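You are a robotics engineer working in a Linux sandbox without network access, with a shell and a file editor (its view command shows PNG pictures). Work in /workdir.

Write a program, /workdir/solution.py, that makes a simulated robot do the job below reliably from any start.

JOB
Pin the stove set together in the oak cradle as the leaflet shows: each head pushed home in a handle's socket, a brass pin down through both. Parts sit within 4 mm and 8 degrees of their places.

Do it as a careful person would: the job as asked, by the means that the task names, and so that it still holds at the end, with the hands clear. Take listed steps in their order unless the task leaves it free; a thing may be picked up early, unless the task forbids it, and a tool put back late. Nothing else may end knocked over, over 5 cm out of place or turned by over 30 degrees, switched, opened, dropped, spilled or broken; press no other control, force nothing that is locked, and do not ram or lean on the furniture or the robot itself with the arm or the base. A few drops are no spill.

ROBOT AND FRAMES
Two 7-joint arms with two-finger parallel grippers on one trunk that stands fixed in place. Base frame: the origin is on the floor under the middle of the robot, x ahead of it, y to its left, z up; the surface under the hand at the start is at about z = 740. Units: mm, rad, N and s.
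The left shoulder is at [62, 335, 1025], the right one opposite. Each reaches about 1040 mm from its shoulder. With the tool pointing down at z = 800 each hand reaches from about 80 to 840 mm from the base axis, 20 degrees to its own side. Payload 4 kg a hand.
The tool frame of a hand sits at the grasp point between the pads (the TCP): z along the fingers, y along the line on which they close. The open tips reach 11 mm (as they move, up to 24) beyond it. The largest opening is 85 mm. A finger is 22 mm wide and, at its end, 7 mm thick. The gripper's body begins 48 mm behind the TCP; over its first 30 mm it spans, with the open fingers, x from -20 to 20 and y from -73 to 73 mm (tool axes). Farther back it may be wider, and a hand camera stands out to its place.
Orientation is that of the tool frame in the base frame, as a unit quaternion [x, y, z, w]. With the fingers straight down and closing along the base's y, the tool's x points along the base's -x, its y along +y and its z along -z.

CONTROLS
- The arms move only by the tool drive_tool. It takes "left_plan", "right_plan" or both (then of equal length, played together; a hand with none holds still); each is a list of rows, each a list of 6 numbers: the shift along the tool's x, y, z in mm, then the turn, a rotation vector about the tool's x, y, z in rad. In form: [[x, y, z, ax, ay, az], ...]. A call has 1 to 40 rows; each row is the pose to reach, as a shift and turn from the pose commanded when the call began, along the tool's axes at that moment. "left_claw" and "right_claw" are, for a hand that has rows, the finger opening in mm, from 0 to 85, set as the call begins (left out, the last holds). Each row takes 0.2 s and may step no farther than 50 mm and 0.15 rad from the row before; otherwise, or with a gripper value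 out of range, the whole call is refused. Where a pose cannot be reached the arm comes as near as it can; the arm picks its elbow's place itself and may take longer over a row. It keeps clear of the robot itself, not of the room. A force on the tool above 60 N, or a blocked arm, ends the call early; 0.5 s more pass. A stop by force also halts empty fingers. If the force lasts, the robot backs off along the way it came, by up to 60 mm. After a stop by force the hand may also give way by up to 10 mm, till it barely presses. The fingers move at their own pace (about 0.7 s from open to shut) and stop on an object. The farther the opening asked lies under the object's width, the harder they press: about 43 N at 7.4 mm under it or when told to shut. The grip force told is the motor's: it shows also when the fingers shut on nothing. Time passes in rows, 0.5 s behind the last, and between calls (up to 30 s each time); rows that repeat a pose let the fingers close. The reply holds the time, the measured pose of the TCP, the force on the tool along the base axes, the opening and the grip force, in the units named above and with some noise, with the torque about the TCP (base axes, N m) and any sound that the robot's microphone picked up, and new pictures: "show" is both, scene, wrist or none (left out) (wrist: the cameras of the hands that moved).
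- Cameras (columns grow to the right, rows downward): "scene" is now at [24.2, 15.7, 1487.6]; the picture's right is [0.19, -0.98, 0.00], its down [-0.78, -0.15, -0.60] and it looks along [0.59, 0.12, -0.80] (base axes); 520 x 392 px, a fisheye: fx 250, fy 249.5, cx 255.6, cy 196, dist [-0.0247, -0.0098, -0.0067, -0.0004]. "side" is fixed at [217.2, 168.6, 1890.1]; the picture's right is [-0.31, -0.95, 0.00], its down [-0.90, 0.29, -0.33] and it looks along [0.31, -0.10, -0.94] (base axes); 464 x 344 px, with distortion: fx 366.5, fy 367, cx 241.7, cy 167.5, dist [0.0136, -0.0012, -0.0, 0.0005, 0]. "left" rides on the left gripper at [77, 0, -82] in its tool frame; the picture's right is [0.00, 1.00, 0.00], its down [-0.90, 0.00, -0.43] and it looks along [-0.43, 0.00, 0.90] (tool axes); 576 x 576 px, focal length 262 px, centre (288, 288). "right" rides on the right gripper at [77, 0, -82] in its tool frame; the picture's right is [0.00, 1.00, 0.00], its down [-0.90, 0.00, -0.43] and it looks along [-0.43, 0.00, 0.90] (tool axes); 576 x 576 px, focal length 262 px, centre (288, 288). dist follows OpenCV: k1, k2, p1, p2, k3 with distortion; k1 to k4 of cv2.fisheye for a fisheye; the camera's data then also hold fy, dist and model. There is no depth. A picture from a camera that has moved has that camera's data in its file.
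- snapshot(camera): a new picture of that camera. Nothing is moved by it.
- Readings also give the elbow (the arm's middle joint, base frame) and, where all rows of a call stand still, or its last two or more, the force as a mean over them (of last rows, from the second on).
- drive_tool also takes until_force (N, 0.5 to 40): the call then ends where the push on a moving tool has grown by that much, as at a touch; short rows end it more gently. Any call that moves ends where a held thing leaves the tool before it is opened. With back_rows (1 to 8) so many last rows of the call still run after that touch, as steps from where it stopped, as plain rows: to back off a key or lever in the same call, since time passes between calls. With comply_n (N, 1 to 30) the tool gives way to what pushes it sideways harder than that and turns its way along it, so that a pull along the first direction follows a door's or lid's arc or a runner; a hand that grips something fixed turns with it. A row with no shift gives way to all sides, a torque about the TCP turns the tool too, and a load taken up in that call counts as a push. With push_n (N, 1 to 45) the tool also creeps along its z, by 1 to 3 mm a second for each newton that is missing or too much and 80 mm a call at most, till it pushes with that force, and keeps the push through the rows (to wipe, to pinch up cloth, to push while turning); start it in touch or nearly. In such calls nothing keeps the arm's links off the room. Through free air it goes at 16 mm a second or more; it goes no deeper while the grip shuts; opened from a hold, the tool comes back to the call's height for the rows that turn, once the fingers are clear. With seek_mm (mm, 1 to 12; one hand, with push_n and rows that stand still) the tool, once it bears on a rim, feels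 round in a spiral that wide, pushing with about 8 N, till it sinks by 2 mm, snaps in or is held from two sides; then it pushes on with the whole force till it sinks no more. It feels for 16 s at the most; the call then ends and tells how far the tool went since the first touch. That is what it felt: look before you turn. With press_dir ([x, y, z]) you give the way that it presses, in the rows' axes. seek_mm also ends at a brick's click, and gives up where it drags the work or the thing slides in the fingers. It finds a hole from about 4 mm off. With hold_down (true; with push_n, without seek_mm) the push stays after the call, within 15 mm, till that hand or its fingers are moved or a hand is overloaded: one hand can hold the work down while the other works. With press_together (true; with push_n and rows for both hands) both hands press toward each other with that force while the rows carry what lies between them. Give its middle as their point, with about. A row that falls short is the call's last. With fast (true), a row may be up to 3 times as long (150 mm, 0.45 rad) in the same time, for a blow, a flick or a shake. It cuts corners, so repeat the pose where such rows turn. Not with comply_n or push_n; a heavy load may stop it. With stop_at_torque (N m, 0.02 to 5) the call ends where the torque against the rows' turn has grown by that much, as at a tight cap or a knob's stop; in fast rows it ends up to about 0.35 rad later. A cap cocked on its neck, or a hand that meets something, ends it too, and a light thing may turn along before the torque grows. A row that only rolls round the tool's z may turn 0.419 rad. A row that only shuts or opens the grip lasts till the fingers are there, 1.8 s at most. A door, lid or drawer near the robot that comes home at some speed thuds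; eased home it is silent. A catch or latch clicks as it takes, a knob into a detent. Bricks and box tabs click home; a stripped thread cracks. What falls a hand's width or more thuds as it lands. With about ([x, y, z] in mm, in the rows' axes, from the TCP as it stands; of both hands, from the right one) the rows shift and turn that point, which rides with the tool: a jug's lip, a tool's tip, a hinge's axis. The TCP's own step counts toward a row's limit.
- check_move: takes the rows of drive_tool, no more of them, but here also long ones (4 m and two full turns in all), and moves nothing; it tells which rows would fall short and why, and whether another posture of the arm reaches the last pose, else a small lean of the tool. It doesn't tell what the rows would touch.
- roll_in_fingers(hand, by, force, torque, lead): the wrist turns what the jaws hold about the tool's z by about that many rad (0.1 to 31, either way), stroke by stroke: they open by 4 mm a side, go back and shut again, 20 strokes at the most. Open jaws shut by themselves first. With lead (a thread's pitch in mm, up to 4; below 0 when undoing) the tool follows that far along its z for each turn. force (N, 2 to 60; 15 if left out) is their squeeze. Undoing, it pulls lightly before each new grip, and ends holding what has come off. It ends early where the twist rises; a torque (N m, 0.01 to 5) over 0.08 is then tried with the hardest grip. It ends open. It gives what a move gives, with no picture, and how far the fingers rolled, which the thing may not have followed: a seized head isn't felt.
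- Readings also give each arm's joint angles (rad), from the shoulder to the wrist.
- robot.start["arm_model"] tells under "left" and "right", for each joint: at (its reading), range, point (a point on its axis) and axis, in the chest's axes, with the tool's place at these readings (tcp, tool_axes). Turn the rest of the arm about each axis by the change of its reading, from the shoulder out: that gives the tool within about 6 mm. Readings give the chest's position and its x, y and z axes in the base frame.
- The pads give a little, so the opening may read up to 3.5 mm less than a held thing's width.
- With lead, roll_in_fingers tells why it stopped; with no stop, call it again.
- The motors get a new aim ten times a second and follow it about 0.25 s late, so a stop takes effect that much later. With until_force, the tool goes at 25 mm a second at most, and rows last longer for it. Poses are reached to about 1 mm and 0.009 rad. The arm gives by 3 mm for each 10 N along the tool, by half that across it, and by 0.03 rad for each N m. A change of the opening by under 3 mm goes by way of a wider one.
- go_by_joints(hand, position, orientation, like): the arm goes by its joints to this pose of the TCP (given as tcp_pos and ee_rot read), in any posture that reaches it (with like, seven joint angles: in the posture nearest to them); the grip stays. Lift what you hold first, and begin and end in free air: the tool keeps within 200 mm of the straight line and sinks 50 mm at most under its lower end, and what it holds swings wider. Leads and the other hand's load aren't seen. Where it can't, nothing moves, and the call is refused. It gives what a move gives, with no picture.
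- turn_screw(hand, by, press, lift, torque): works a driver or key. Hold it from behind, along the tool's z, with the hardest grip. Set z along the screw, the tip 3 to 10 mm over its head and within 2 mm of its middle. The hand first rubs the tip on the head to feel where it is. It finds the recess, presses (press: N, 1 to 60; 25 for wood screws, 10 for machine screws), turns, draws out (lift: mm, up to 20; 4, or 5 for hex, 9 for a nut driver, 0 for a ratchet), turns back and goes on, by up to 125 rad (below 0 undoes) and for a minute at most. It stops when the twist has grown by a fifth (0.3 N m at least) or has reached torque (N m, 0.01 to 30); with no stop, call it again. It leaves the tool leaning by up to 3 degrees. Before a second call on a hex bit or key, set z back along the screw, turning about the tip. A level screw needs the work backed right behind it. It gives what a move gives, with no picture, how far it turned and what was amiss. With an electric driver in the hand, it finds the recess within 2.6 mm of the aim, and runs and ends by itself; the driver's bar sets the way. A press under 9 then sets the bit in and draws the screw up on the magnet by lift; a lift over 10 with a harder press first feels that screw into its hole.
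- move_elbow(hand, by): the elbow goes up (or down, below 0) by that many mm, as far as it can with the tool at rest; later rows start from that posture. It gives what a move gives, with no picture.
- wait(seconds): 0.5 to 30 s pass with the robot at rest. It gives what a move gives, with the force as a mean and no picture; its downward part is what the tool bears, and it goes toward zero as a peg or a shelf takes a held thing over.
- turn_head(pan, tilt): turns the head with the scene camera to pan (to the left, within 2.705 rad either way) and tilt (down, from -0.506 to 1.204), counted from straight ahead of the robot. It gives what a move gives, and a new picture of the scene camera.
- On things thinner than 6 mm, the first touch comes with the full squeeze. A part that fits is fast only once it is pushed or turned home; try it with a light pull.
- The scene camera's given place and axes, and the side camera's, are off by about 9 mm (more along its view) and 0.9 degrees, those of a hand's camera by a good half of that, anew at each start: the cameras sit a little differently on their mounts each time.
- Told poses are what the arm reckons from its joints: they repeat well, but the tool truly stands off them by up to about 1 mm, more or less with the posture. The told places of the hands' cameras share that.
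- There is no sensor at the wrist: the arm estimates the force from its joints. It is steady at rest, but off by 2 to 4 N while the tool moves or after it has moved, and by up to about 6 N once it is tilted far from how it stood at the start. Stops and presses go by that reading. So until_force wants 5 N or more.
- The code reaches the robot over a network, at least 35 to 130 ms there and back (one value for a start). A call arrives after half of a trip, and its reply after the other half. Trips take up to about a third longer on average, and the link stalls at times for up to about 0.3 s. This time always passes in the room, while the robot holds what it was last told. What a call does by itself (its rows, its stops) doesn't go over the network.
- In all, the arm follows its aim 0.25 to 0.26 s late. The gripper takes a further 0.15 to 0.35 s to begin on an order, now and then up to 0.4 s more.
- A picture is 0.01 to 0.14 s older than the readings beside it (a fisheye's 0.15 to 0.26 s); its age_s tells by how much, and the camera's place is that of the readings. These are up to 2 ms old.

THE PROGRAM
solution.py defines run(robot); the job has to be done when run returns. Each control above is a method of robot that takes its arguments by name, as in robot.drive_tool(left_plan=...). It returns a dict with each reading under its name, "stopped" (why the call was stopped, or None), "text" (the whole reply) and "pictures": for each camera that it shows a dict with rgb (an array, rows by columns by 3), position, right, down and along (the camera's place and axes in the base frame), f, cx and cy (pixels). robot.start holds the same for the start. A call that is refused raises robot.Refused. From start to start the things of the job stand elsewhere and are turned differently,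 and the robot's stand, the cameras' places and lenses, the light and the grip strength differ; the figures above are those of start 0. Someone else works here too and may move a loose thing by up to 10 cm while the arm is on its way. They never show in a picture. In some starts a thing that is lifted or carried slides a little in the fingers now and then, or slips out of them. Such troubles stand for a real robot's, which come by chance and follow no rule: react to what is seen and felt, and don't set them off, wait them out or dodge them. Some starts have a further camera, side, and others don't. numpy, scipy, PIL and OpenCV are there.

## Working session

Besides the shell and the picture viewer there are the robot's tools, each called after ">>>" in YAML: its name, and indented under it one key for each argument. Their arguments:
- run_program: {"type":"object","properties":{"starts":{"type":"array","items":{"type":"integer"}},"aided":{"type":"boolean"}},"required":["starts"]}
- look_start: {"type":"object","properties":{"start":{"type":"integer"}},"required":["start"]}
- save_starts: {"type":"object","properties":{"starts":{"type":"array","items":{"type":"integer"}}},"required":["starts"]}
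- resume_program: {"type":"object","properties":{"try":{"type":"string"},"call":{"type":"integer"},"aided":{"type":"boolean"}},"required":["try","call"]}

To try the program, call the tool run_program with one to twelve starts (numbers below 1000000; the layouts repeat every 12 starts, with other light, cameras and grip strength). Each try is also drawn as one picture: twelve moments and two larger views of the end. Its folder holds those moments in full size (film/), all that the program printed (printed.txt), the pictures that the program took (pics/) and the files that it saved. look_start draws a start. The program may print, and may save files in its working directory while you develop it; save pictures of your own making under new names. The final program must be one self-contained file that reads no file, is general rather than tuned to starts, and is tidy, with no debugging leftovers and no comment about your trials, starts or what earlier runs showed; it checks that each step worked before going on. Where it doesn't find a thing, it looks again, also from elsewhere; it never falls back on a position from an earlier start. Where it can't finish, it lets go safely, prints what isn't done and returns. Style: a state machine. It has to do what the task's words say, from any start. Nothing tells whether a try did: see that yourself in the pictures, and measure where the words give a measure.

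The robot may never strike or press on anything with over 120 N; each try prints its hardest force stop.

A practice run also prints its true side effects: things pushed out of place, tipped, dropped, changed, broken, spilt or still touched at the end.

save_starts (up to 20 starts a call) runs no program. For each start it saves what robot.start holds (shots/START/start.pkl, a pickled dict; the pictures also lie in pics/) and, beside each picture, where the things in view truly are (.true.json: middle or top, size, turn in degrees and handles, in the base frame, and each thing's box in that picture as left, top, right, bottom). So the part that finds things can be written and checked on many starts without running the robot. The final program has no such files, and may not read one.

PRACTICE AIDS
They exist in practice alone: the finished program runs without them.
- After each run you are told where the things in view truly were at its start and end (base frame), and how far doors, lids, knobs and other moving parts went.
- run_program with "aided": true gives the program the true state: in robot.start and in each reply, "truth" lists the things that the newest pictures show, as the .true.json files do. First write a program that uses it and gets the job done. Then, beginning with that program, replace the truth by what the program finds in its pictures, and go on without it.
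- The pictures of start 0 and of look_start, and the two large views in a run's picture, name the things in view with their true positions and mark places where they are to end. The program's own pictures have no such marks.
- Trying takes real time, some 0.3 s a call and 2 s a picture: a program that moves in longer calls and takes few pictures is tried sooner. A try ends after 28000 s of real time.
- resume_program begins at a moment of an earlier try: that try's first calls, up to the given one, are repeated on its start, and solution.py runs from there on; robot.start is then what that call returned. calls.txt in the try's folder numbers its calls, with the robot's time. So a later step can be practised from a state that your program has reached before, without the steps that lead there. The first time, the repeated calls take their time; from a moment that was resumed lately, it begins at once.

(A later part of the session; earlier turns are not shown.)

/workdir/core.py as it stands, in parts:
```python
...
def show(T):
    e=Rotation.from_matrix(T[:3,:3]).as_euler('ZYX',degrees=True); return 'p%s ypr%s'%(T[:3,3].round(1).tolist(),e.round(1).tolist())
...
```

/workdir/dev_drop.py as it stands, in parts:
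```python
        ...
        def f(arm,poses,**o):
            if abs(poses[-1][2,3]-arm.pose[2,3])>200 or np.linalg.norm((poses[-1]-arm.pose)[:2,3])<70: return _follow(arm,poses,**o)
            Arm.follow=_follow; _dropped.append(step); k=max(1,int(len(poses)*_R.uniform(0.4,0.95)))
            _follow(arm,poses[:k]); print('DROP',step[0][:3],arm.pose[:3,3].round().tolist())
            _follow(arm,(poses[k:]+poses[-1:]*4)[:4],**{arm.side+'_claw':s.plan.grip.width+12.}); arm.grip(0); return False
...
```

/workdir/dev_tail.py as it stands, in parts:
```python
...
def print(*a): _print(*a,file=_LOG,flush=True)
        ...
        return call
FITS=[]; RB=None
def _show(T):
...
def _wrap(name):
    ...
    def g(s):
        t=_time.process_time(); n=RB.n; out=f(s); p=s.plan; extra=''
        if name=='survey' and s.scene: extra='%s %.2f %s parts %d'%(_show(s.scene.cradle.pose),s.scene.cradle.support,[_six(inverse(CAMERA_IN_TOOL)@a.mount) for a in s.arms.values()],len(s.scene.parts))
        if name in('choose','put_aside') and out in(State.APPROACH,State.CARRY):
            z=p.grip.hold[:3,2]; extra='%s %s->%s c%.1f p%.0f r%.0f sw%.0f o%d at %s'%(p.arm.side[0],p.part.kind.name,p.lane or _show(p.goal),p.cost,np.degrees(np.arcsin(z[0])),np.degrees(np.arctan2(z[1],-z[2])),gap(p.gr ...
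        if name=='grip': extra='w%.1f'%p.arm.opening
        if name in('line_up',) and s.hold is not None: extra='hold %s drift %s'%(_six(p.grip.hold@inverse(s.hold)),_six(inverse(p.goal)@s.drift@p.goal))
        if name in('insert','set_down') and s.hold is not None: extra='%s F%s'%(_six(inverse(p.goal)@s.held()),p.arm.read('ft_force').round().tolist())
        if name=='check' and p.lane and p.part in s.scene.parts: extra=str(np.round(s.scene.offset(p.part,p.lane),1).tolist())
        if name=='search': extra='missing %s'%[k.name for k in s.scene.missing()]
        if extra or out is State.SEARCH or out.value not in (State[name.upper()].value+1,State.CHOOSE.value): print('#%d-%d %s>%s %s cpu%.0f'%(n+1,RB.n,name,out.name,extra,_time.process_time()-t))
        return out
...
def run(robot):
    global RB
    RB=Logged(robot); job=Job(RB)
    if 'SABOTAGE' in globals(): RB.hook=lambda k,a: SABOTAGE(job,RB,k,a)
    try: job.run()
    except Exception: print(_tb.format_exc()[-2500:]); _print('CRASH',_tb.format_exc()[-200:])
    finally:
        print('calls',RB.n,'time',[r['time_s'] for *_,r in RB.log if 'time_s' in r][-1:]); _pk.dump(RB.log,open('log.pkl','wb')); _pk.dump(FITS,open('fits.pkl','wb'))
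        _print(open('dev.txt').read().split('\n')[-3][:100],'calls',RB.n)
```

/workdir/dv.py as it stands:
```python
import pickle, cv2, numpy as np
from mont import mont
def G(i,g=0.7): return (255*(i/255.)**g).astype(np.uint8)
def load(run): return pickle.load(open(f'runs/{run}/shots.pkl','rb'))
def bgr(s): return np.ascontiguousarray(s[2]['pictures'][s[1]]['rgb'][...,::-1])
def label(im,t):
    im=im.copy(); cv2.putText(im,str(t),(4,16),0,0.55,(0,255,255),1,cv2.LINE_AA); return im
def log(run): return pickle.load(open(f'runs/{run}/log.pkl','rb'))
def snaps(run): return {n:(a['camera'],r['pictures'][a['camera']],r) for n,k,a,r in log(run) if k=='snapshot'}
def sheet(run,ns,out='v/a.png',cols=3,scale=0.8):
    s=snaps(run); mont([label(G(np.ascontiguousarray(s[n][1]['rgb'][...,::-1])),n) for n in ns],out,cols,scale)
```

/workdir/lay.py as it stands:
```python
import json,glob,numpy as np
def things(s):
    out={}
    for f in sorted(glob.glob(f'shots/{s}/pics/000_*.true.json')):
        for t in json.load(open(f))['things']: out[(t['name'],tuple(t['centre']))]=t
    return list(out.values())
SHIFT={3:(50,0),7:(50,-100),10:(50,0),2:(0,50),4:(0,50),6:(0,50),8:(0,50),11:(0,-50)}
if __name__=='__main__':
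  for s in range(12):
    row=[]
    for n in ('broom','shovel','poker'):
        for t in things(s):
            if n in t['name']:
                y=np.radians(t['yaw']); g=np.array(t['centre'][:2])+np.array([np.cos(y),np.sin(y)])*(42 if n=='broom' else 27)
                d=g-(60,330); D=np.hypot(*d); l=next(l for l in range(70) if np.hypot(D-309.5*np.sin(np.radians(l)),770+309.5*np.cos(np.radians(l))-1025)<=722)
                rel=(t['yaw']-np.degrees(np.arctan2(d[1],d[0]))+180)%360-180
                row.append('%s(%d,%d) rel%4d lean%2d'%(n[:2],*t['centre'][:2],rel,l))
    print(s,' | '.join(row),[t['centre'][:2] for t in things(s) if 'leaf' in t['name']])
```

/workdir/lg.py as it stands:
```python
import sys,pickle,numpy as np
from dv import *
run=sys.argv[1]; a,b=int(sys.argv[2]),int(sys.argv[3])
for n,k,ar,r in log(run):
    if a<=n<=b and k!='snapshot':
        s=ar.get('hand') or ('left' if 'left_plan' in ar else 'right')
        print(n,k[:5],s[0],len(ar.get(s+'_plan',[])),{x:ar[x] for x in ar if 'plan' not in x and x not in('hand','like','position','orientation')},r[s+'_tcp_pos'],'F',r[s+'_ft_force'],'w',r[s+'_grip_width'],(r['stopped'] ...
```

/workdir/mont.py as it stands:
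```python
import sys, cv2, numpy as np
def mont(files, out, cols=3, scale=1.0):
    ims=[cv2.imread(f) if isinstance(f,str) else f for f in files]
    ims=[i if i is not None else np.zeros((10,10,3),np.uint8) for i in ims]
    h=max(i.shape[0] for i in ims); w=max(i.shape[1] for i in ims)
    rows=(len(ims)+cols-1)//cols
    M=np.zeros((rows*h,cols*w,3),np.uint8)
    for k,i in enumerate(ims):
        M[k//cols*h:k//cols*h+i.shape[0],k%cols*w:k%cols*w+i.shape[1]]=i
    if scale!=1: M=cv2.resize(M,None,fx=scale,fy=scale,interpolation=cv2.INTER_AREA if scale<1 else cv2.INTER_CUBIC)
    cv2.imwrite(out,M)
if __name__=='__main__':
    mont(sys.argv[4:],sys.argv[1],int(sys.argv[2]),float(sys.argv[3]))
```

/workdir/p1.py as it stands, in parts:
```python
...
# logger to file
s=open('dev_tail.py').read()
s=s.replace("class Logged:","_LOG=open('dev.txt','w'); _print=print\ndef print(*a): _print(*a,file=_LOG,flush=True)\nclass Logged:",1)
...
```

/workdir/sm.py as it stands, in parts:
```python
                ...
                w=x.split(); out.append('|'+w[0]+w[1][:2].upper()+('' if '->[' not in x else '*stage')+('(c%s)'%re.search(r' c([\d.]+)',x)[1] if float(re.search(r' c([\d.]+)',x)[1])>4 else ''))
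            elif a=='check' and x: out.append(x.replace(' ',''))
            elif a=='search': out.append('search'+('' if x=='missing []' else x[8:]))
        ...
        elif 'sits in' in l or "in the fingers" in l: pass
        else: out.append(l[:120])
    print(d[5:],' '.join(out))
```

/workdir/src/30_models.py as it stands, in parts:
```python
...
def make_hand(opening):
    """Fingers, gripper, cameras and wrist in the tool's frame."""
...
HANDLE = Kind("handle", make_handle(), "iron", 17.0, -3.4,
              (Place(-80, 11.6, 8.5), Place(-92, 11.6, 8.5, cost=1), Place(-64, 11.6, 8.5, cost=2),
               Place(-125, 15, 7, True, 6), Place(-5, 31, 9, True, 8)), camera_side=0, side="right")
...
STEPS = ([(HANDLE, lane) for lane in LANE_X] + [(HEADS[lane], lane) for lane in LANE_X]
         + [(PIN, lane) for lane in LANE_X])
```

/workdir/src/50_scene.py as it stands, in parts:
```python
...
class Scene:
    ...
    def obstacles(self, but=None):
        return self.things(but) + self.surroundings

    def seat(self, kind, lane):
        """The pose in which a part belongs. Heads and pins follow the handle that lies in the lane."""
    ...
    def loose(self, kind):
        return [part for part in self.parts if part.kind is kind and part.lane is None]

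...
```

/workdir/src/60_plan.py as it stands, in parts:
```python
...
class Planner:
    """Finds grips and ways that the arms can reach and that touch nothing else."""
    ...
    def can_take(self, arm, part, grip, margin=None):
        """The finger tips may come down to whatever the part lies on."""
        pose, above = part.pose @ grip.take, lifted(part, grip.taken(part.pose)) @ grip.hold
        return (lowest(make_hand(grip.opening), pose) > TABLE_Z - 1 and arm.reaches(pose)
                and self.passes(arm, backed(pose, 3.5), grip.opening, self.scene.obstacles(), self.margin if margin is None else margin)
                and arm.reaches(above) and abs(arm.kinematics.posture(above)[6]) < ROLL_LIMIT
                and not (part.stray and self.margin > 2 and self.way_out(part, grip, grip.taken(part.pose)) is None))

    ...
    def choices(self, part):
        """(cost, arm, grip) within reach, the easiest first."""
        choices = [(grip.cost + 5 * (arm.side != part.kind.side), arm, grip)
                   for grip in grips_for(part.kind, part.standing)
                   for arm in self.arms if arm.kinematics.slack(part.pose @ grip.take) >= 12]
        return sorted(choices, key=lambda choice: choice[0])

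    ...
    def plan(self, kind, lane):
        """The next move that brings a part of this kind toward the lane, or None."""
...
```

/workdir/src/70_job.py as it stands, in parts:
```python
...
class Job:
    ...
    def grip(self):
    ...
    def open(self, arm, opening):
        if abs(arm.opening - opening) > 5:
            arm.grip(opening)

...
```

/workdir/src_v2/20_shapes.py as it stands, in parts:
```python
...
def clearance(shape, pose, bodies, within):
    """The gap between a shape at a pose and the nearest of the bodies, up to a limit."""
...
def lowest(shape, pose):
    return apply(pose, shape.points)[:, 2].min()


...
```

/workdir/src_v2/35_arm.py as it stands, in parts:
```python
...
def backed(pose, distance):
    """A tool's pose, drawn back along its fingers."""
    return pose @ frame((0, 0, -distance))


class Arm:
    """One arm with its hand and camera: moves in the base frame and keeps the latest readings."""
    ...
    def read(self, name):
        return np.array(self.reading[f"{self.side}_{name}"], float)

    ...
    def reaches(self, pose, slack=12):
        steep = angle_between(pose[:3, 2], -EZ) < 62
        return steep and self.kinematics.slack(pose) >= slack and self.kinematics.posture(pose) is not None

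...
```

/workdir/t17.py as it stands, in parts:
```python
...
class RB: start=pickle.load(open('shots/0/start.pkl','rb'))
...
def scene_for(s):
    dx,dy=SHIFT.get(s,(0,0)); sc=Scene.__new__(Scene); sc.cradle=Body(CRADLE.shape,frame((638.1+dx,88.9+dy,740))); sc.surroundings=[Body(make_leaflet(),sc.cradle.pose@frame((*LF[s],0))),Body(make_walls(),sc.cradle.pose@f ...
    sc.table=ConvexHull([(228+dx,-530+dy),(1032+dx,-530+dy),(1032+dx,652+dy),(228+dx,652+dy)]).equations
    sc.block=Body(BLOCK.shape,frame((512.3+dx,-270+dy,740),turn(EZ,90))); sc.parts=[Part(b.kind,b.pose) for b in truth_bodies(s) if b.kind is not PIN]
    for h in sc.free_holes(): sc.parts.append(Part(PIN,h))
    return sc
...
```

>>> run_program:
  starts: [0,1,2,3,7,11]
  aided: true

```text
start 0: the program ran to its end; ended at 405 s after 150 calls; force stops 0; side effects: none; picture: runs/014_start0/film.png
truly, at the start (base frame, mm): socket handle middle [696.0, -196.0, 751.0], turned 2.0 degrees; poker head middle [433.0, 380.0, 749.0], turned -72.0 degrees; brass pin middle [512.0, -226.0, 770.0], turned -90.0 degrees; socket handle middle [677.0, -272.0, 751.0], turned -6.0 degrees; shovel head middle [629.0, 377.0, 752.0], turned -86.0 degrees; brass pin middle [512.0, -269.0, 771.0], turned -90.0 degrees; socket handle middle [604.0, -382.0, 751.0], turned -5.0 degrees; stove broom head middle [802.0, 537.0, 752.0], turned -87.0 degrees; brass pin middle [513.0, -314.0, 771.0], turned -90.0 degrees
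truly, at the end (base frame, mm): socket handle middle [638.0, -6.0, 786.0], turned -90.0 degrees; poker head middle [433.0, 380.0, 749.0], turned -72.0 degrees; brass pin middle [512.0, -226.0, 770.0], turned -90.0 degrees; socket handle middle [591.0, -121.0, 764.0], turned -82.0 degrees; shovel head middle [629.0, 377.0, 752.0], turned -86.0 degrees; brass pin middle [512.0, -269.0, 771.0], turned -90.0 degrees; socket handle middle [742.0, -6.0, 786.0], turned -90.0 degrees; stove broom head middle [802.0, 537.0, 752.0], turned -87.0 degrees; brass pin middle [513.0, -314.0, 771.0], turned -90.0 degrees
Not done: handle in the poker lane, broom head in the broom lane, shovel head in the shovel lane, po calls 150

start 1: the program ran to its end; ended at 197 s after 85 calls; force stops 0; side effects: none; picture: runs/014_start1/film.png
truly, at the start (base frame, mm): socket handle middle [674.0, -198.0, 751.0], turned -3.0 degrees; poker head middle [522.0, 345.0, 749.0], turned -86.0 degrees; brass pin middle [512.0, -226.0, 770.0], turned -90.0 degrees; socket handle middle [663.0, -262.0, 751.0], turned 0.0 degrees; shovel head middle [626.0, 387.0, 752.0], turned -93.0 degrees; brass pin middle [512.0, -269.0, 771.0], turned -90.0 degrees; socket handle middle [777.0, -344.0, 751.0], turned -10.0 degrees; stove broom head middle [881.0, 406.0, 752.0], turned 137.0 degrees; brass pin middle [513.0, -314.0, 771.0], turned -90.0 degrees
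truly, at the end (base frame, mm): socket handle middle [638.0, -6.0, 786.0], turned -90.0 degrees; poker head middle [522.0, 345.0, 749.0], turned -86.0 degrees; brass pin middle [512.0, -226.0, 770.0], turned -90.0 degrees; socket handle middle [742.0, -6.0, 786.0], turned -90.0 degrees; shovel head middle [626.0, 387.0, 752.0], turned -93.0 degrees; brass pin middle [512.0, -269.0, 771.0], turned -90.0 degrees; socket handle middle [719.0, -247.0, 751.0], turned -35.0 degrees; stove broom head middle [881.0, 406.0, 752.0], turned 137.0 degrees; brass pin middle [513.0, -314.0, 771.0], turned -90.0 degrees; stove set leaflet middle [926.0, 49.0, 873.0], turned -90.0 degrees
CRASH     return self._answer()
           ~~~~~~~~~~~~^^
Refused: row 1 steps farther than a row can; nothing moved

 calls 85

start 2: the program ran to its end; ended at 1506 s after 672 calls; force stops 0; side effects: none; picture: runs/014_start2/film.png
truly, at the start (base frame, mm): socket handle middle [656.0, -124.0, 751.0], turned 5.0 degrees; poker head middle [471.0, 400.0, 749.0], turned -106.0 degrees; brass pin middle [512.0, -176.0, 770.0], turned -90.0 degrees; socket handle middle [742.0, -235.0, 751.0], turned 1.0 degrees; shovel head middle [644.0, 421.0, 752.0], turned -69.0 degrees; brass pin middle [512.0, -219.0, 771.0], turned -90.0 degrees; socket handle middle [648.0, -346.0, 751.0], turned -1.0 degrees; stove broom head middle [803.0, 520.0, 752.0], turned -87.0 degrees; brass pin middle [513.0, -264.0, 771.0], turned -90.0 degrees
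truly, at the end (base frame, mm): socket handle middle [742.0, 44.0, 786.0], turned -90.0 degrees; poker head middle [567.0, 214.0, 785.0], turned -90.0 degrees; brass pin middle [514.0, 20.0, 745.0], turned 5.0 degrees; socket handle middle [555.0, 43.0, 786.0], turned -90.0 degrees; shovel head middle [638.0, 211.0, 785.0], turned -90.0 degrees; socket handle middle [638.0, 43.0, 786.0], turned -90.0 degrees; stove broom head middle [741.0, 214.0, 785.0], turned -90.0 degrees
Not done: pin in the poker lane calls 672

start 3: the program ran to its end; ended at 955 s after 419 calls; force stops 0; side effects: none; picture: runs/014_start3/film.png
truly, at the start (base frame, mm): socket handle middle [698.0, -159.0, 751.0], turned 2.0 degrees; poker head middle [673.0, 318.0, 749.0], turned -120.0 degrees; brass pin middle [562.0, -226.0, 770.0], turned -90.0 degrees; socket handle middle [752.0, -240.0, 751.0], turned 5.0 degrees; shovel head middle [446.0, 220.0, 752.0], turned 55.0 degrees; brass pin middle [562.0, -270.0, 771.0], turned -90.0 degrees; socket handle middle [717.0, -364.0, 751.0], turned 5.0 degrees; stove broom head middle [856.0, 516.0, 752.0], turned -10.0 degrees; brass pin middle [563.0, -314.0, 771.0], turned -90.0 degrees
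truly, at the end (base frame, mm): socket handle middle [792.0, -6.0, 786.0], turned -90.0 degrees; poker head middle [619.0, 164.0, 785.0], turned -90.0 degrees; socket handle middle [605.0, -6.0, 786.0], turned -90.0 degrees; shovel head middle [689.0, 161.0, 785.0], turned -90.0 degrees; brass pin middle [606.0, 88.0, 788.0], turned 28.0 degrees; socket handle middle [688.0, -7.0, 786.0], turned -90.0 degrees; stove broom head middle [794.0, 163.0, 785.0], turned -91.0 degrees
The stove set is pinned together. calls 419

start 7: the program ran to its end; ended at 1393 s after 502 calls; force stops 0; side effects: none; picture: runs/014_start7/film.png
truly, at the start (base frame, mm): socket handle middle [693.0, -260.0, 751.0], turned 6.0 degrees; poker head middle [678.0, 232.0, 749.0], turned -59.0 degrees; brass pin middle [562.0, -326.0, 770.0], turned -90.0 degrees; socket handle middle [704.0, -347.0, 751.0], turned -10.0 degrees; shovel head middle [440.0, 123.0, 752.0], turned 8.0 degrees; brass pin middle [562.0, -370.0, 771.0], turned -90.0 degrees; socket handle middle [752.0, -477.0, 751.0], turned -16.0 degrees; stove broom head middle [931.0, 372.0, 752.0], turned 37.0 degrees; brass pin middle [563.0, -414.0, 771.0], turned -90.0 degrees
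truly, at the end (base frame, mm): socket handle middle [792.0, -106.0, 786.0], turned -90.0 degrees; poker head middle [618.0, 64.0, 785.0], turned -90.0 degrees; socket handle middle [688.0, -106.0, 786.0], turned -90.0 degrees; shovel head middle [691.0, 62.0, 785.0], turned -92.0 degrees; socket handle middle [605.0, -106.0, 786.0], turned -90.0 degrees; stove broom head middle [793.0, 63.0, 785.0], turned -91.0 degrees
Not done: pin in the poker lane calls 502

start 11: the program ran to its end; ended at 944 s after 379 calls; force stops 0; side effects: none; picture: runs/014_start11/film.png
truly, at the start (base frame, mm): socket handle middle [661.0, -205.0, 751.0], turned -2.0 degrees; poker head middle [516.0, 356.0, 749.0], turned -91.0 degrees; brass pin middle [512.0, -276.0, 770.0], turned -90.0 degrees; socket handle middle [748.0, -307.0, 751.0], turned -3.0 degrees; shovel head middle [657.0, 378.0, 752.0], turned -90.0 degrees; brass pin middle [512.0, -319.0, 771.0], turned -90.0 degrees; socket handle middle [761.0, -428.0, 751.0], turned 13.0 degrees; stove broom head middle [793.0, 387.0, 752.0], turned 105.0 degrees; brass pin middle [513.0, -364.0, 771.0], turned -90.0 degrees
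truly, at the end (base frame, mm): socket handle middle [742.0, -56.0, 786.0], turned -90.0 degrees; poker head middle [567.0, 114.0, 785.0], turned -90.0 degrees; socket handle middle [639.0, -56.0, 786.0], turned -90.0 degrees; shovel head middle [638.0, 112.0, 785.0], turned -90.0 degrees; socket handle middle [555.0, -57.0, 786.0], turned -90.0 degrees; stove broom head middle [743.0, 113.0, 785.0], turned -92.0 degrees
Not done: pin in the poker lane calls 379
```

```bash
cd /workdir && python3 - <<'E'
s=open('sm.py').read()
s=s.replace("elif a=='check' and x: out.append(x.replace(' ',''))","elif a=='check' and x: out.append('ok' if 'short' in sys.argv and max(abs(float(v)) for v in eval(x))<3.3 else x.replace(' ',''))")
s=s.replace("else: out.append(l[:120])","elif l.startswith((' ','Trace')): pass\n        else: out.append(l[:60].replace('The stove set is pinned together.','OK'))")
s=s.replace("print(d[5:],' '.join(out))","print(d[5:],re.sub(r'#\\d+:carry>SEARCH |\\.0\\b|,(?= )','',' '.join(out)))")
open('sm.py','w').write(s)
E
python3 sm.py 014 short | cut -c1-1300
```

```text
014_start0 S0.91 |rHA DROP han [723 -71 856] snd37 search |lHA(c7.9) ok |rHA ok |rHA DROP han [614 -127 855] search #120:choose>SEARCH search #126:choose>SEARCH search #132:choose>SEARCH search #138:choose>SEARCH search #144:choose>SEARCH search Not done: handle in the poker lane broom head in the broom  calls 150 time [405]
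014_start1 S0.86 |rHA ok |rHA ok |rHA STOP84(left tool) snd84 DROP han [645 -138 855] REFUSED 85 drive_tool row 1 steps farther than a row can; nothing moved Refused: row 1 steps farther than a row can; nothing moved  calls 85 time [197.2]
014_start2 S0.88 |rHA ok |rHA ok |rHA ok |lBR DROP bro [773 360 854] snd107 search |lBR ok |lSH DROP sho [645 313 853] search |lBR ok |lSH ok |lPO [0.9,0.9,3.3] |rPI ok |rPI ok |rPI DROP pin [528 -62 889] search |rPI*stage STOP318(left tool) search |rPI*stage #338:grip>SEARCH search |rPI*stage #358:grip>SEARCH search #370:choose>SEARCH search #376:choose>SEARCH search #382:choose>SEARCH search |rPI*stage #396:grip>SEARCH search |rPI*stage #420:grip>SEARCH search |rPI*stage #442:grip>SEARCH search |rPI*stage #462:grip>SEARCH search |rPI*stage #486:grip>SEARCH search |rPI*stage #506:grip>SEARCH search |rPI*stage #530:grip>SEARCH search |rPI*stage #554:grip>SEARCH search |rPI*stage #574:grip>SEARCH search |rPI*stage #590:descend>SEARCH search |rPI*stage #612:grip>SEARCH search |rPI*stage #636:grip>SEARCH search |rPI*stage #660:grip>SEARCH search Not done: pin in the poker lane calls 672 time [1506.3]
014_start3 S0.90 |rHA(c5.5) DROP han [769 -61 855] search |rHA*stage |rHA(c5.1) ok |rHA ok |rHA ok |lBR(c5.2) [0.2,0.9,14.1] |lBR(c6.6) ok |lPO*stage |lSH ok |lPO ok |rPI ok |rPI DROP pin [605 -128 889] search |rPI ok #316:choose>SEARCH search |rPI*stage #327:descend>SEARCH search |lPI*stage #359:check>SEARCH search |rPI DROP pin [514 18 876] search |rPI #410:check>SEARCH search OK calls 419 time [954.5]
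014_start7 S0.80 |rHA(c4.5) ok |rHA ok |rHA ok |lBR*stage |lBR ok |lPO*stage |lSH ok |lPO DROP pok [638 177 856] search |lPO ok |rPI ok |rPI DROP pin [672 -48 890] search |rPI ok #299:choose>SEARCH search['pin'] #306:choose>SEARCH search #318:choose>SEARCH search |rPI*stage #325:approach>SEARCH search |rPI*stage #337:approach>SEARCH search |rPI*stage #349:approach>SEARCH search |rPI*stage #361:approach>SEARCH search |rPI*stage #373:approach>SEARCH search |rPI*stage #385:approach>SEARCH search |rPI*stage #397:approach>SEARCH search |rPI*stage #409:approach>SEARCH search |rPI*stage #421:approach>SEARCH search['pin'] #433:choose>SEARCH search['pin'] #444:choose>SEARCH search |rPI*stage #451:approach>SEARCH search |rPI*stage STOP472(left tool) search #484:choose>SEARCH search #490:choose>SEARCH search #496:choose>SEARCH search Not done: pin in the poker lane calls 502 time [1392.8]
014_start11 S0.90 |rHA ok |rHA ok |rHA ok |lBR(c5) #114:line_up>PUT_ASIDE #115:put_aside>CARRY |lBR ok |lSH STOP153(left tool) search |lSH ok |lPO ok |rPI #232:insert>LINE_UP #242:insert>LINE_UP ok |rPI DROP pin [628 14 891] search |rPI STOP292(left tool) snd292 search |rPI*stage |rPI #340:check>SEARCH search #349:choose>SEARCH search #355:choose>SEARCH search #361:choose>SEARCH search #367:choose>SEARCH search #373:choose>SEARCH search Not done: pin in the poker lane calls 379 time [944.4]
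```

```bash
cd /workdir && python3 - <<'E'
s=open('dev_tail.py').read()
s=s.replace("        t=_time.process_time(); n=RB.n; out=f(s)","        if name in('choose','search') and s.scene: c=s.scene; SCENES[RB.n]=(c.cradle.pose,c.block and c.block.pose,[b.pose for b in c.surroundings],c.table,[(p.kind.name,p.pose,p.lane) for p in c.parts],{k:(a.mount,a.table_colour) for k,a in s.arms.items()})\n        t=_time.process_time(); n=RB.n; out=f(s)")
s=s.replace("FITS=[];","FITS=[]; SCENES={};").replace("_pk.dump(FITS,open('fits.pkl','wb'))","_pk.dump(FITS,open('fits.pkl','wb')); _pk.dump((SCENES,{k:v for k,v in RB.start.items() if k!='pictures'}),open('scenes.pkl','wb'))")
s=s.replace("extra='%s %s->%s c%.1f p%.0f","extra='%s %s->%s c%.1f w%.0f p%.0f").replace("p.cost,np.degrees(np.arcsin(z[0]))","p.cost,p.grip.width,np.degrees(np.arcsin(z[0]))")
open('dev_tail.py','w').write(s)
E
for r in 2:31 7:32 11:33; do s=${r%:*}; n=${r#*:}; echo == $s; grep -A9 -m1 "^#$n[0-9]-.*APPROACH" runs/014_start$s/dev.txt | cut -c1-165; done; grep -A14 -m1 "^#33[0-9]-.*APPROACH" runs/014_start2/dev.txt | cut -c1-165;  grep -A8 "^#340" runs/014_start11/dev.txt | cut -c1-165
```

```text
== 2
== 7
#325-324 choose>APPROACH r pin->[510.0, -30.0, 746.5][180.0, 7.0, 0.0] c0.0 p-15 r0 sw36 o49 at [726.1, -23.5, 760.9][-142.2, -1.3, 0.0] cpu2
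     fit#169 pin v328 0.00/0 [0.0,0.0,0.0,0.0,0.0,0.0]
#325-328 approach>SEARCH  cpu0
     fit#170 bro v332 0.78/298 [-0.5,-1.4,-0.8,0.7,-0.1,-0.9] x3
     fit#171 sho v332 0.90/490 [0.8,0.1,-1.4,0.1,0.8,-1.5] x3
     fit#172 han v332 0.88/531 [-0.0,-0.3,0.4,-0.8,0.2,-0.1] x3
     fit#173 han v332 0.83/429 [0.3,-0.3,0.3,-1.5,0.1,-0.1] x3
     fit#174 han v332 0.87/412 [0.6,0.1,0.0,-0.4,0.2,0.0] x3
     fit#175 pin v332 0.92/127 [-0.5,0.3,-0.1,-0.0,-0.1,0.0] x3
     fit#176 pin v332 0.84/126 [-0.7,0.0,0.0,-0.0,-0.0,0.0] x3
== 11
#330-329 choose>APPROACH r pin->[460.0, 20.0, 746.5][-90.0, 7.0, 0.0] c0.0 p15 r0 sw22 o39 at [507.1, 28.1, 747.0][-71.1, 6.5, -0.1] cpu2
     fit#159 pin v333 0.88/112 [-0.0,0.2,0.2,0.0,0.0,-0.0]
     fit#160 pin v337 0.73/112 [-0.0,0.0,-0.0,0.0,0.0,-0.3]
the pin isn't in the fingers
#338-341 grip>SEARCH w70.4 cpu0
     fit#161 han v345 0.88/406 [-0.3,-0.5,-0.7,1.9,0.1,-0.2] x3
     fit#162 han v345 0.85/685 [-0.1,0.0,0.0,-0.2,0.2,-0.1] x3
     fit#163 han v345 0.84/157 [-0.1,-0.1,0.1,0.1,-0.1,0.0] x3
     fit#164 pok v345 0.89/245 [0.6,-0.4,0.3,-2.1,-0.2,-0.1] x3
     fit#165 pin v345 0.90/39 [-0.2,0.3,-0.0,-0.0,0.0,0.0] x3
     fit#166 pin v345 0.98/45 [-0.4,0.4,-0.2,-0.0,-0.0,-0.0] x3
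     fit#167 bro v345 1.00/16 [2.5,0.1,-0.0,0.6,0.0,-0.1] x3
     fit#168 sho v345 0.92/200 [1.9,0.5,-0.9,-0.7,0.7,0.2] x3
     fit#169 pin v345 0.28/58 [-1.9,1.0,-0.9,-0.0,-0.0,0.0] x3
     fit#170 pin v345 0.29/55 [-1.7,-4.4,-0.7,0.0,-0.0,0.0] x3
#340-340 check>SEARCH  cpu1
     fit#156 bro v344 0.76/256 [1.1,-0.3,-0.9,-0.7,0.4,-0.6] x3
     fit#157 han v344 0.79/626 [0.1,-0.4,1.0,-0.0,-0.1,-0.2] x3
     fit#158 han v344 0.79/594 [-0.0,-0.2,0.4,-0.7,0.1,-0.1] x3
     fit#159 han v344 0.80/317 [0.4,-0.0,-0.2,-0.9,0.2,-0.3] x3
     fit#160 pok v344 0.88/540 [0.7,-0.2,0.6,0.9,-0.1,0.1] x3
     fit#161 pin v344 0.87/126 [-0.7,-0.0,-0.6,0.0,-0.0,0.0] x3
     fit#162 sho v344 0.87/612 [0.5,0.7,-1.6,-0.3,0.9,0.3] x3
     fit#163 pin v344 0.83/306 [0.1,0.1,0.1,0.0,0.0,-0.1] x3
```

```bash
cd /workdir && python3 - <<'E'
from dv import *
ims=[]
for run,ns in (('014_start2',[333,337]),('014_start7',[332,334]),('014_start11',[335,340])):
    s=snaps(run)
    for n in ns:
        n=min(s,key=lambda m:abs(m-n)); im=G(np.ascontiguousarray(s[n][1]['rgb'][60:500,68:508,::-1])); ims.append(label(im,run[4:]+' %d'%n))
mont(ims,'v/a.png',3,1.0)
E
grep -B16 "^#340" runs/014_start11/dev.txt | cut -c1-150; python3 lg.py 014_start11 326 339 | cut -c1-140
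```

```text
#312-313 carry>SET_DOWN  cpu0
     fit#146 pin v314 0.84/88 [-0.2,0.0,0.6,0.0,0.1,0.6]
#314-316 set_down>RELEASE [-0.5,0.5,1.6,0.4,-0.1,-0.0] F[0.0, 0.0, -0.0] cpu0
     fit#147 pin v320 0.85/112 [-0.6,0.7,0.1,-0.0,0.1,-1.3]
#321-320 choose>APPROACH r pin->shovel c3.7 p30 r0 sw0 o30 at [611.2, -229.1, 748.3][-91.4, 7.0, 0.2] cpu5
     fit#148 pin v324 0.94/94 [-0.0,0.0,-0.0,0.0,-0.0,-0.4]
     fit#149 pin v328 0.81/102 [-1.8,0.0,0.1,0.0,0.0,0.3]
#329-329 grip>CARRY w12.7 cpu0
     fit#150 pin v333 0.86/80 [0.4,0.4,-0.1,-0.0,0.3,0.3]
     fit#151 han v333 0.77/224 [-0.4,-0.7,0.5,0.2,-0.0,-0.0]
     fit#152 pin v335 0.84/80 [-0.2,-0.1,0.4,-0.0,0.1,-0.0]
     fit#153 han v335 0.78/219 [-0.4,-0.7,0.5,0.3,-0.0,0.0]
#333-335 line_up>INSERT hold [0.3,0.3,0.2,-0.0,0.4,0.2] drift [0.5,-0.1,-1.2,-0.0,-0.1,0.0] cpu1
#336-336 insert>RELEASE [3.2,0.1,0.1,0.2,0.1,-0.4] F[-2.0, -3.0, 4.0] cpu0
     fit#154 han v340 0.72/153 [-0.2,-0.5,0.3,0.2,0.0,0.1]
     fit#155 pin v340 0.79/34 [1.4,-0.6,0.1,-0.0,0.0,0.1]
#340-340 check>SEARCH  cpu1
326 drive r 3 {} [611.4, -208.2, 806.7] F [-0.6, 0.5, 1.2] w 30.0 
327 drive r 12 {'until_force': 8} [611.6, -224.1, 769.9] F [0.2, 0.6, -0.8] w 30.0 
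329 drive r 3 {'right_claw': 0.0} [611.8, -223.9, 770.2] F [-0.6, -0.8, -1.1] w 12.7 
330 drive r 9 {} [610.8, -223.7, 853.9] F [2.0, -0.7, -2.6] w 12.7 
331 drive r 32 {} [579.0, -68.8, 876.7] F [-0.1, 0.5, -1.2] w 12.7 
332 drive r 19 {} [617.6, 46.3, 876.6] F [0.6, 0.4, -1.0] w 12.7 
334 drive r 6 {'until_force': 10} [617.7, 45.8, 867.2] F [-0.4, 0.6, 0.9] w 12.7 
336 drive r 20 {'until_force': 8} [617.8, 46.3, 823.1] F [-2.2, -2.9, 3.7] w 12.7 
337 drive r 3 {'right_claw': 22.0} [617.5, 47.3, 823.5] F [1.4, 1.4, 0.7] w 21.6 
338 drive r 8 {} [564.9, 65.3, 856.5] F [0.9, 0.0, 1.5] w 21.6 
339 drive r 3 {'right_claw': 70.0} [564.9, 65.3, 856.3] F [0.6, 0.0, 2.4] w 70.8 
```

View /workdir/v/a.png

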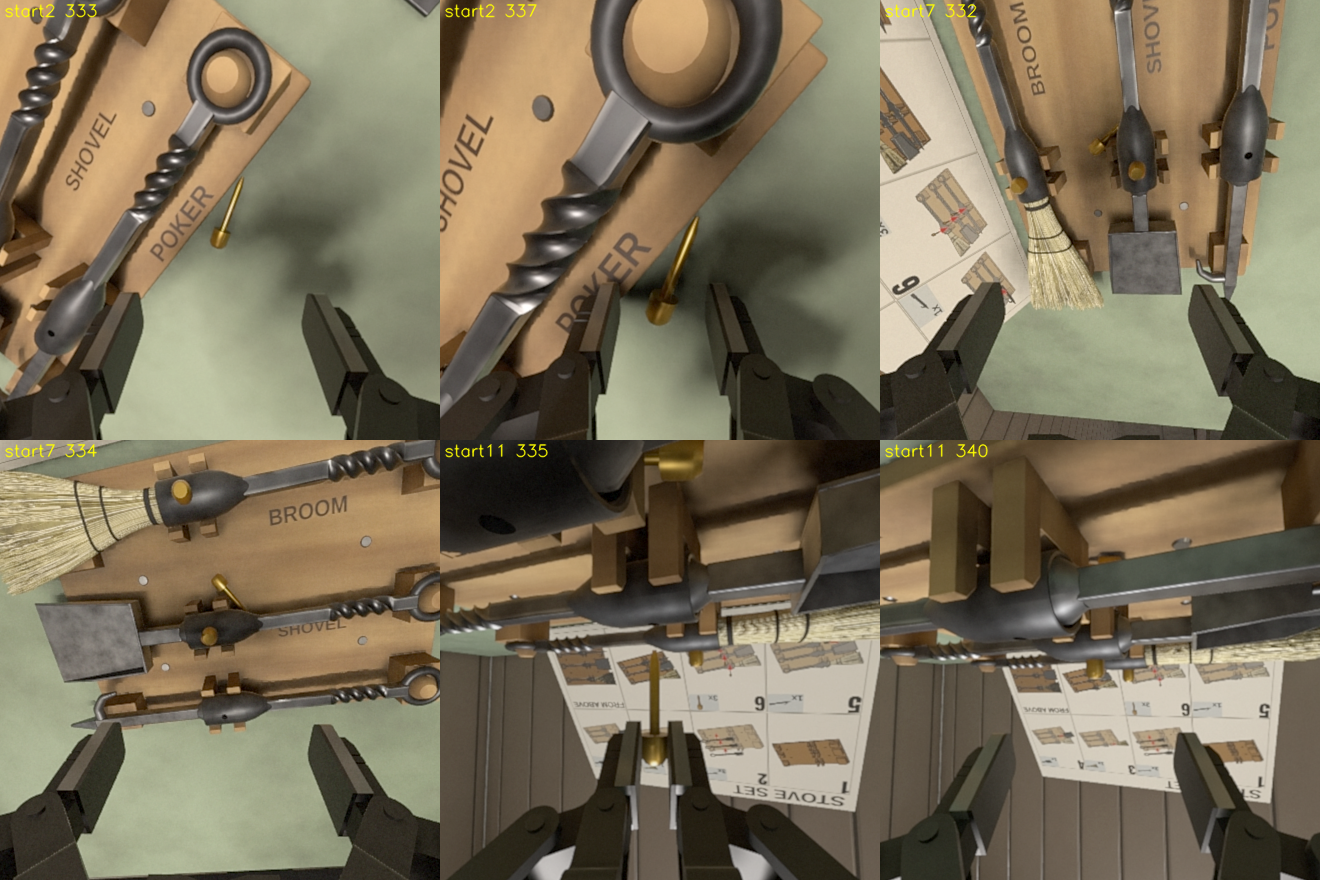

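```bash
cd /workdir && cat > t27.py <<'E'
from t17 import *
arms=[Arm(RB,'left'),Arm(RB,'right')]
def last(run,name,lo):
    F=pickle.load(open(f'runs/{run}/fits.pkl','rb'))
    return [f[1] for f in F if f[0]==name and f[3]>0.7 and f[5][0][0]>lo and f[1][2,3]<778 and f[1][2,0]>-0.8]
def why(P,part,m):
    c=Counter(); sc=P.scene
    for cost,arm,g in P.choices(part):
        if cost>12: break
        pose=part.pose@g.take; h=make_hand(g.opening)
        cl=[min(clearance(h,backed(pose,3.5+b),[o],5) for b in (0,10,25,45)) for o in sc.obstacles()]
        k=int(np.argmin(cl)); o=sc.obstacles()[k]
        c['table' if lowest(h,pose)<=739 else 'reach' if not arm.reaches(pose) else ('self' if o is part else 'cradle' if o is sc.cradle else 'part') if cl[k]<m else 'ok' if P.can_take(arm,part,g,m) else 'other']+=1
    return dict(c)
if __name__=='__main__':
  sc=scene_for(0); P=Planner(sc,arms)
  for kind,lane in STEPS[:2]:
    q=sc.loose(kind)[0]; q.pose=sc.seat(kind,lane); q.lane=lane
  h=sc.loose(HANDLE)[0]
  for T in last('014_start0','handle',108)[::3][:4]:
    h.pose=T; print(show(T),h.on_table,round(lowest(h.shape,T),1),why(P,h,1),P.plan(HANDLE,'poker') is not None)
  for r,lo in (('014_start11',340),('014_start7',300),('014_start3',300)):
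    print(r,[show(T) for T in last(r,'pin',lo)][::4][:4])
E
python3 t27.py; python3 lg.py 014_start2 336 339 | cut -c1-120
```

```text
p[577.1, -27.3, 768.9] ypr[98.3, -2.3, -78.1] False 741.2 {'table': 1870, 'reach': 8} False
p[577.0, -27.3, 767.0] ypr[98.3, -1.8, -78.4] False 741.2 {'table': 1877, 'reach': 1} False
014_start11 ['p[596.5, 63.2, 760.2] ypr[-102.3, 5.5, -0.0]', 'p[596.5, 63.2, 758.9] ypr[-101.5, 5.0, -0.6]']
014_start7 ['p[724.9, -22.0, 758.5] ypr[-139.9, 7.1, 0.0]', 'p[718.5, -21.9, 759.4] ypr[-149.8, 3.4, 0.0]', 'p[726.1, -21.8, 748.0] ypr[-141.3, 6.9, -0.2]', 'p[724.8, -22.9, 762.4] ypr[-147.6, 0.6, 0.1]']
014_start3 ['p[638.7, -41.9, 756.8] ypr[-112.5, 0.5, -0.4]', 'p[638.7, -41.7, 757.4] ypr[-112.6, 3.7, -0.5]', 'p[509.1, -31.0, 746.5] ypr[-52.1, 6.8, -0.3]', 'p[542.3, -77.6, 745.7] ypr[-77.4, 6.8, 0.3]']
336 drive r 11 {'until_force': 8} [504.9, 24.3, 769.8] F [0.9, 0.0, -0.1] w 39.2 
338 drive r 3 {'right_claw': 0.0} [505.4, 27.2, 776.4] F [-1.9, 0.8, 7.8] w 0.0 
339 drive r 3 {'right_claw': 22.0} [505.9, 27.4, 776.5] F [0.5, -0.8, -0.9] w 22.0 
```

```bash
cd /workdir && for f in runs/01[234]*/dev.txt; do grep -v "han v" $f | awk -v r=${f:5:11} '/APPROACH . broom head->broom/{s=$7" "$8" "$9" "$10; p=1; h=""} p&&/line_up>INSERT/{h=$4} p&&/insert>RELEASE/{i=$3} p&&/check>CHOOSE/{print r,s,"hold",h,"ins",i,"chk",$3 $4 $5; p=0}'; done | grep -v " r0 sw0" | cut -c1-170
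```

```text
012_start0/ p0 r10 sw0 o44 hold [0.8,-0.7,1.1,-1.1,-1.4,0.5] ins [1.2,0.7,-0.2,-0.2,1.3,0.2] chk [1.1,0.6,1.7]
012_start2/ p0 r10 sw0 o44 hold [-0.4,-1.0,0.8,0.2,0.4,-0.2] ins [0.4,0.1,-0.8,-0.2,1.5,0.0] chk [1.0,0.9,1.0]
012_start3/ p32 r5 sw0 o44 hold [-0.3,0.0,-0.9,0.4,-2.9,0.1] ins [-1.0,0.6,-0.2,-0.1,1.6,0.0] chk [-1.3,1.3,9.2]
012_start3/ p0 r20 sw0 o44 hold  ins [2.0,0.9,-0.6,-0.3,1.3,0.2] chk [0.2,1.0,0.8]
013_start10 p5 r10 sw0 o44 hold [-1.8,-1.1,2.5,0.1,-2.6,-0.3] ins [0.6,1.6,-0.2,0.1,2.1,0.3] chk [-0.1,1.4,1.6]
013_start5/ p0 r5 sw0 o44 hold [0.2,-0.2,-0.5,-1.6,0.7,-0.1] ins [1.1,0.5,-0.3,-0.1,1.6,0.1] chk [1.1,0.4,0.8]
013_start7/ p24 r10 sw0 o44 hold [-0.5,0.4,2.0,2.7,-1.0,-0.6] ins [-0.8,-0.3,-0.0,-0.2,1.4,-0.2] chk [-0.4,1.2,1.0]
013_start9/ p16 r20 sw0 o44 hold [-0.6,1.3,0.9,-0.0,0.4,1.2] ins [-0.7,1.3,-0.5,-0.3,2.0,0.8] chk [0.3,0.4,2.5]
014_start11 p0 r5 sw0 o44 hold [-0.1,-0.8,2.5,1.4,1.1,-0.0] ins [1.0,1.9,-1.6,-0.2,2.2,0.5] chk [0.7,0.4,1.0]
014_start2/ p0 r5 sw0 o44 hold [7.8,-1.9,2.9,-0.2,-10.0,-1.0] ins [8.0,-0.4,-0.3,0.2,1.5,-0.2] chk [-1.1,1.3,1.0]
014_start3/ p32 r5 sw0 o44 hold [-0.9,0.1,-0.3,2.4,-2.0,1.2] ins [1.9,1.4,-1.9,-0.1,2.0,0.4] chk [0.2,0.9,14.1]
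014_start3/ p16 r20 sw0 o44 hold [-0.7,-0.6,0.8,0.7,-0.6,-1.1] ins [0.9,-0.4,-0.5,-0.4,1.6,0.3] chk [0.6,0.4,3.0]
014_start7/ p16 r10 sw0 o44 hold [-1.6,1.4,0.1,1.0,0.1,-0.1] ins [1.3,1.3,-0.4,-0.3,1.8,0.1] chk [0.6,0.7,1.8]
```

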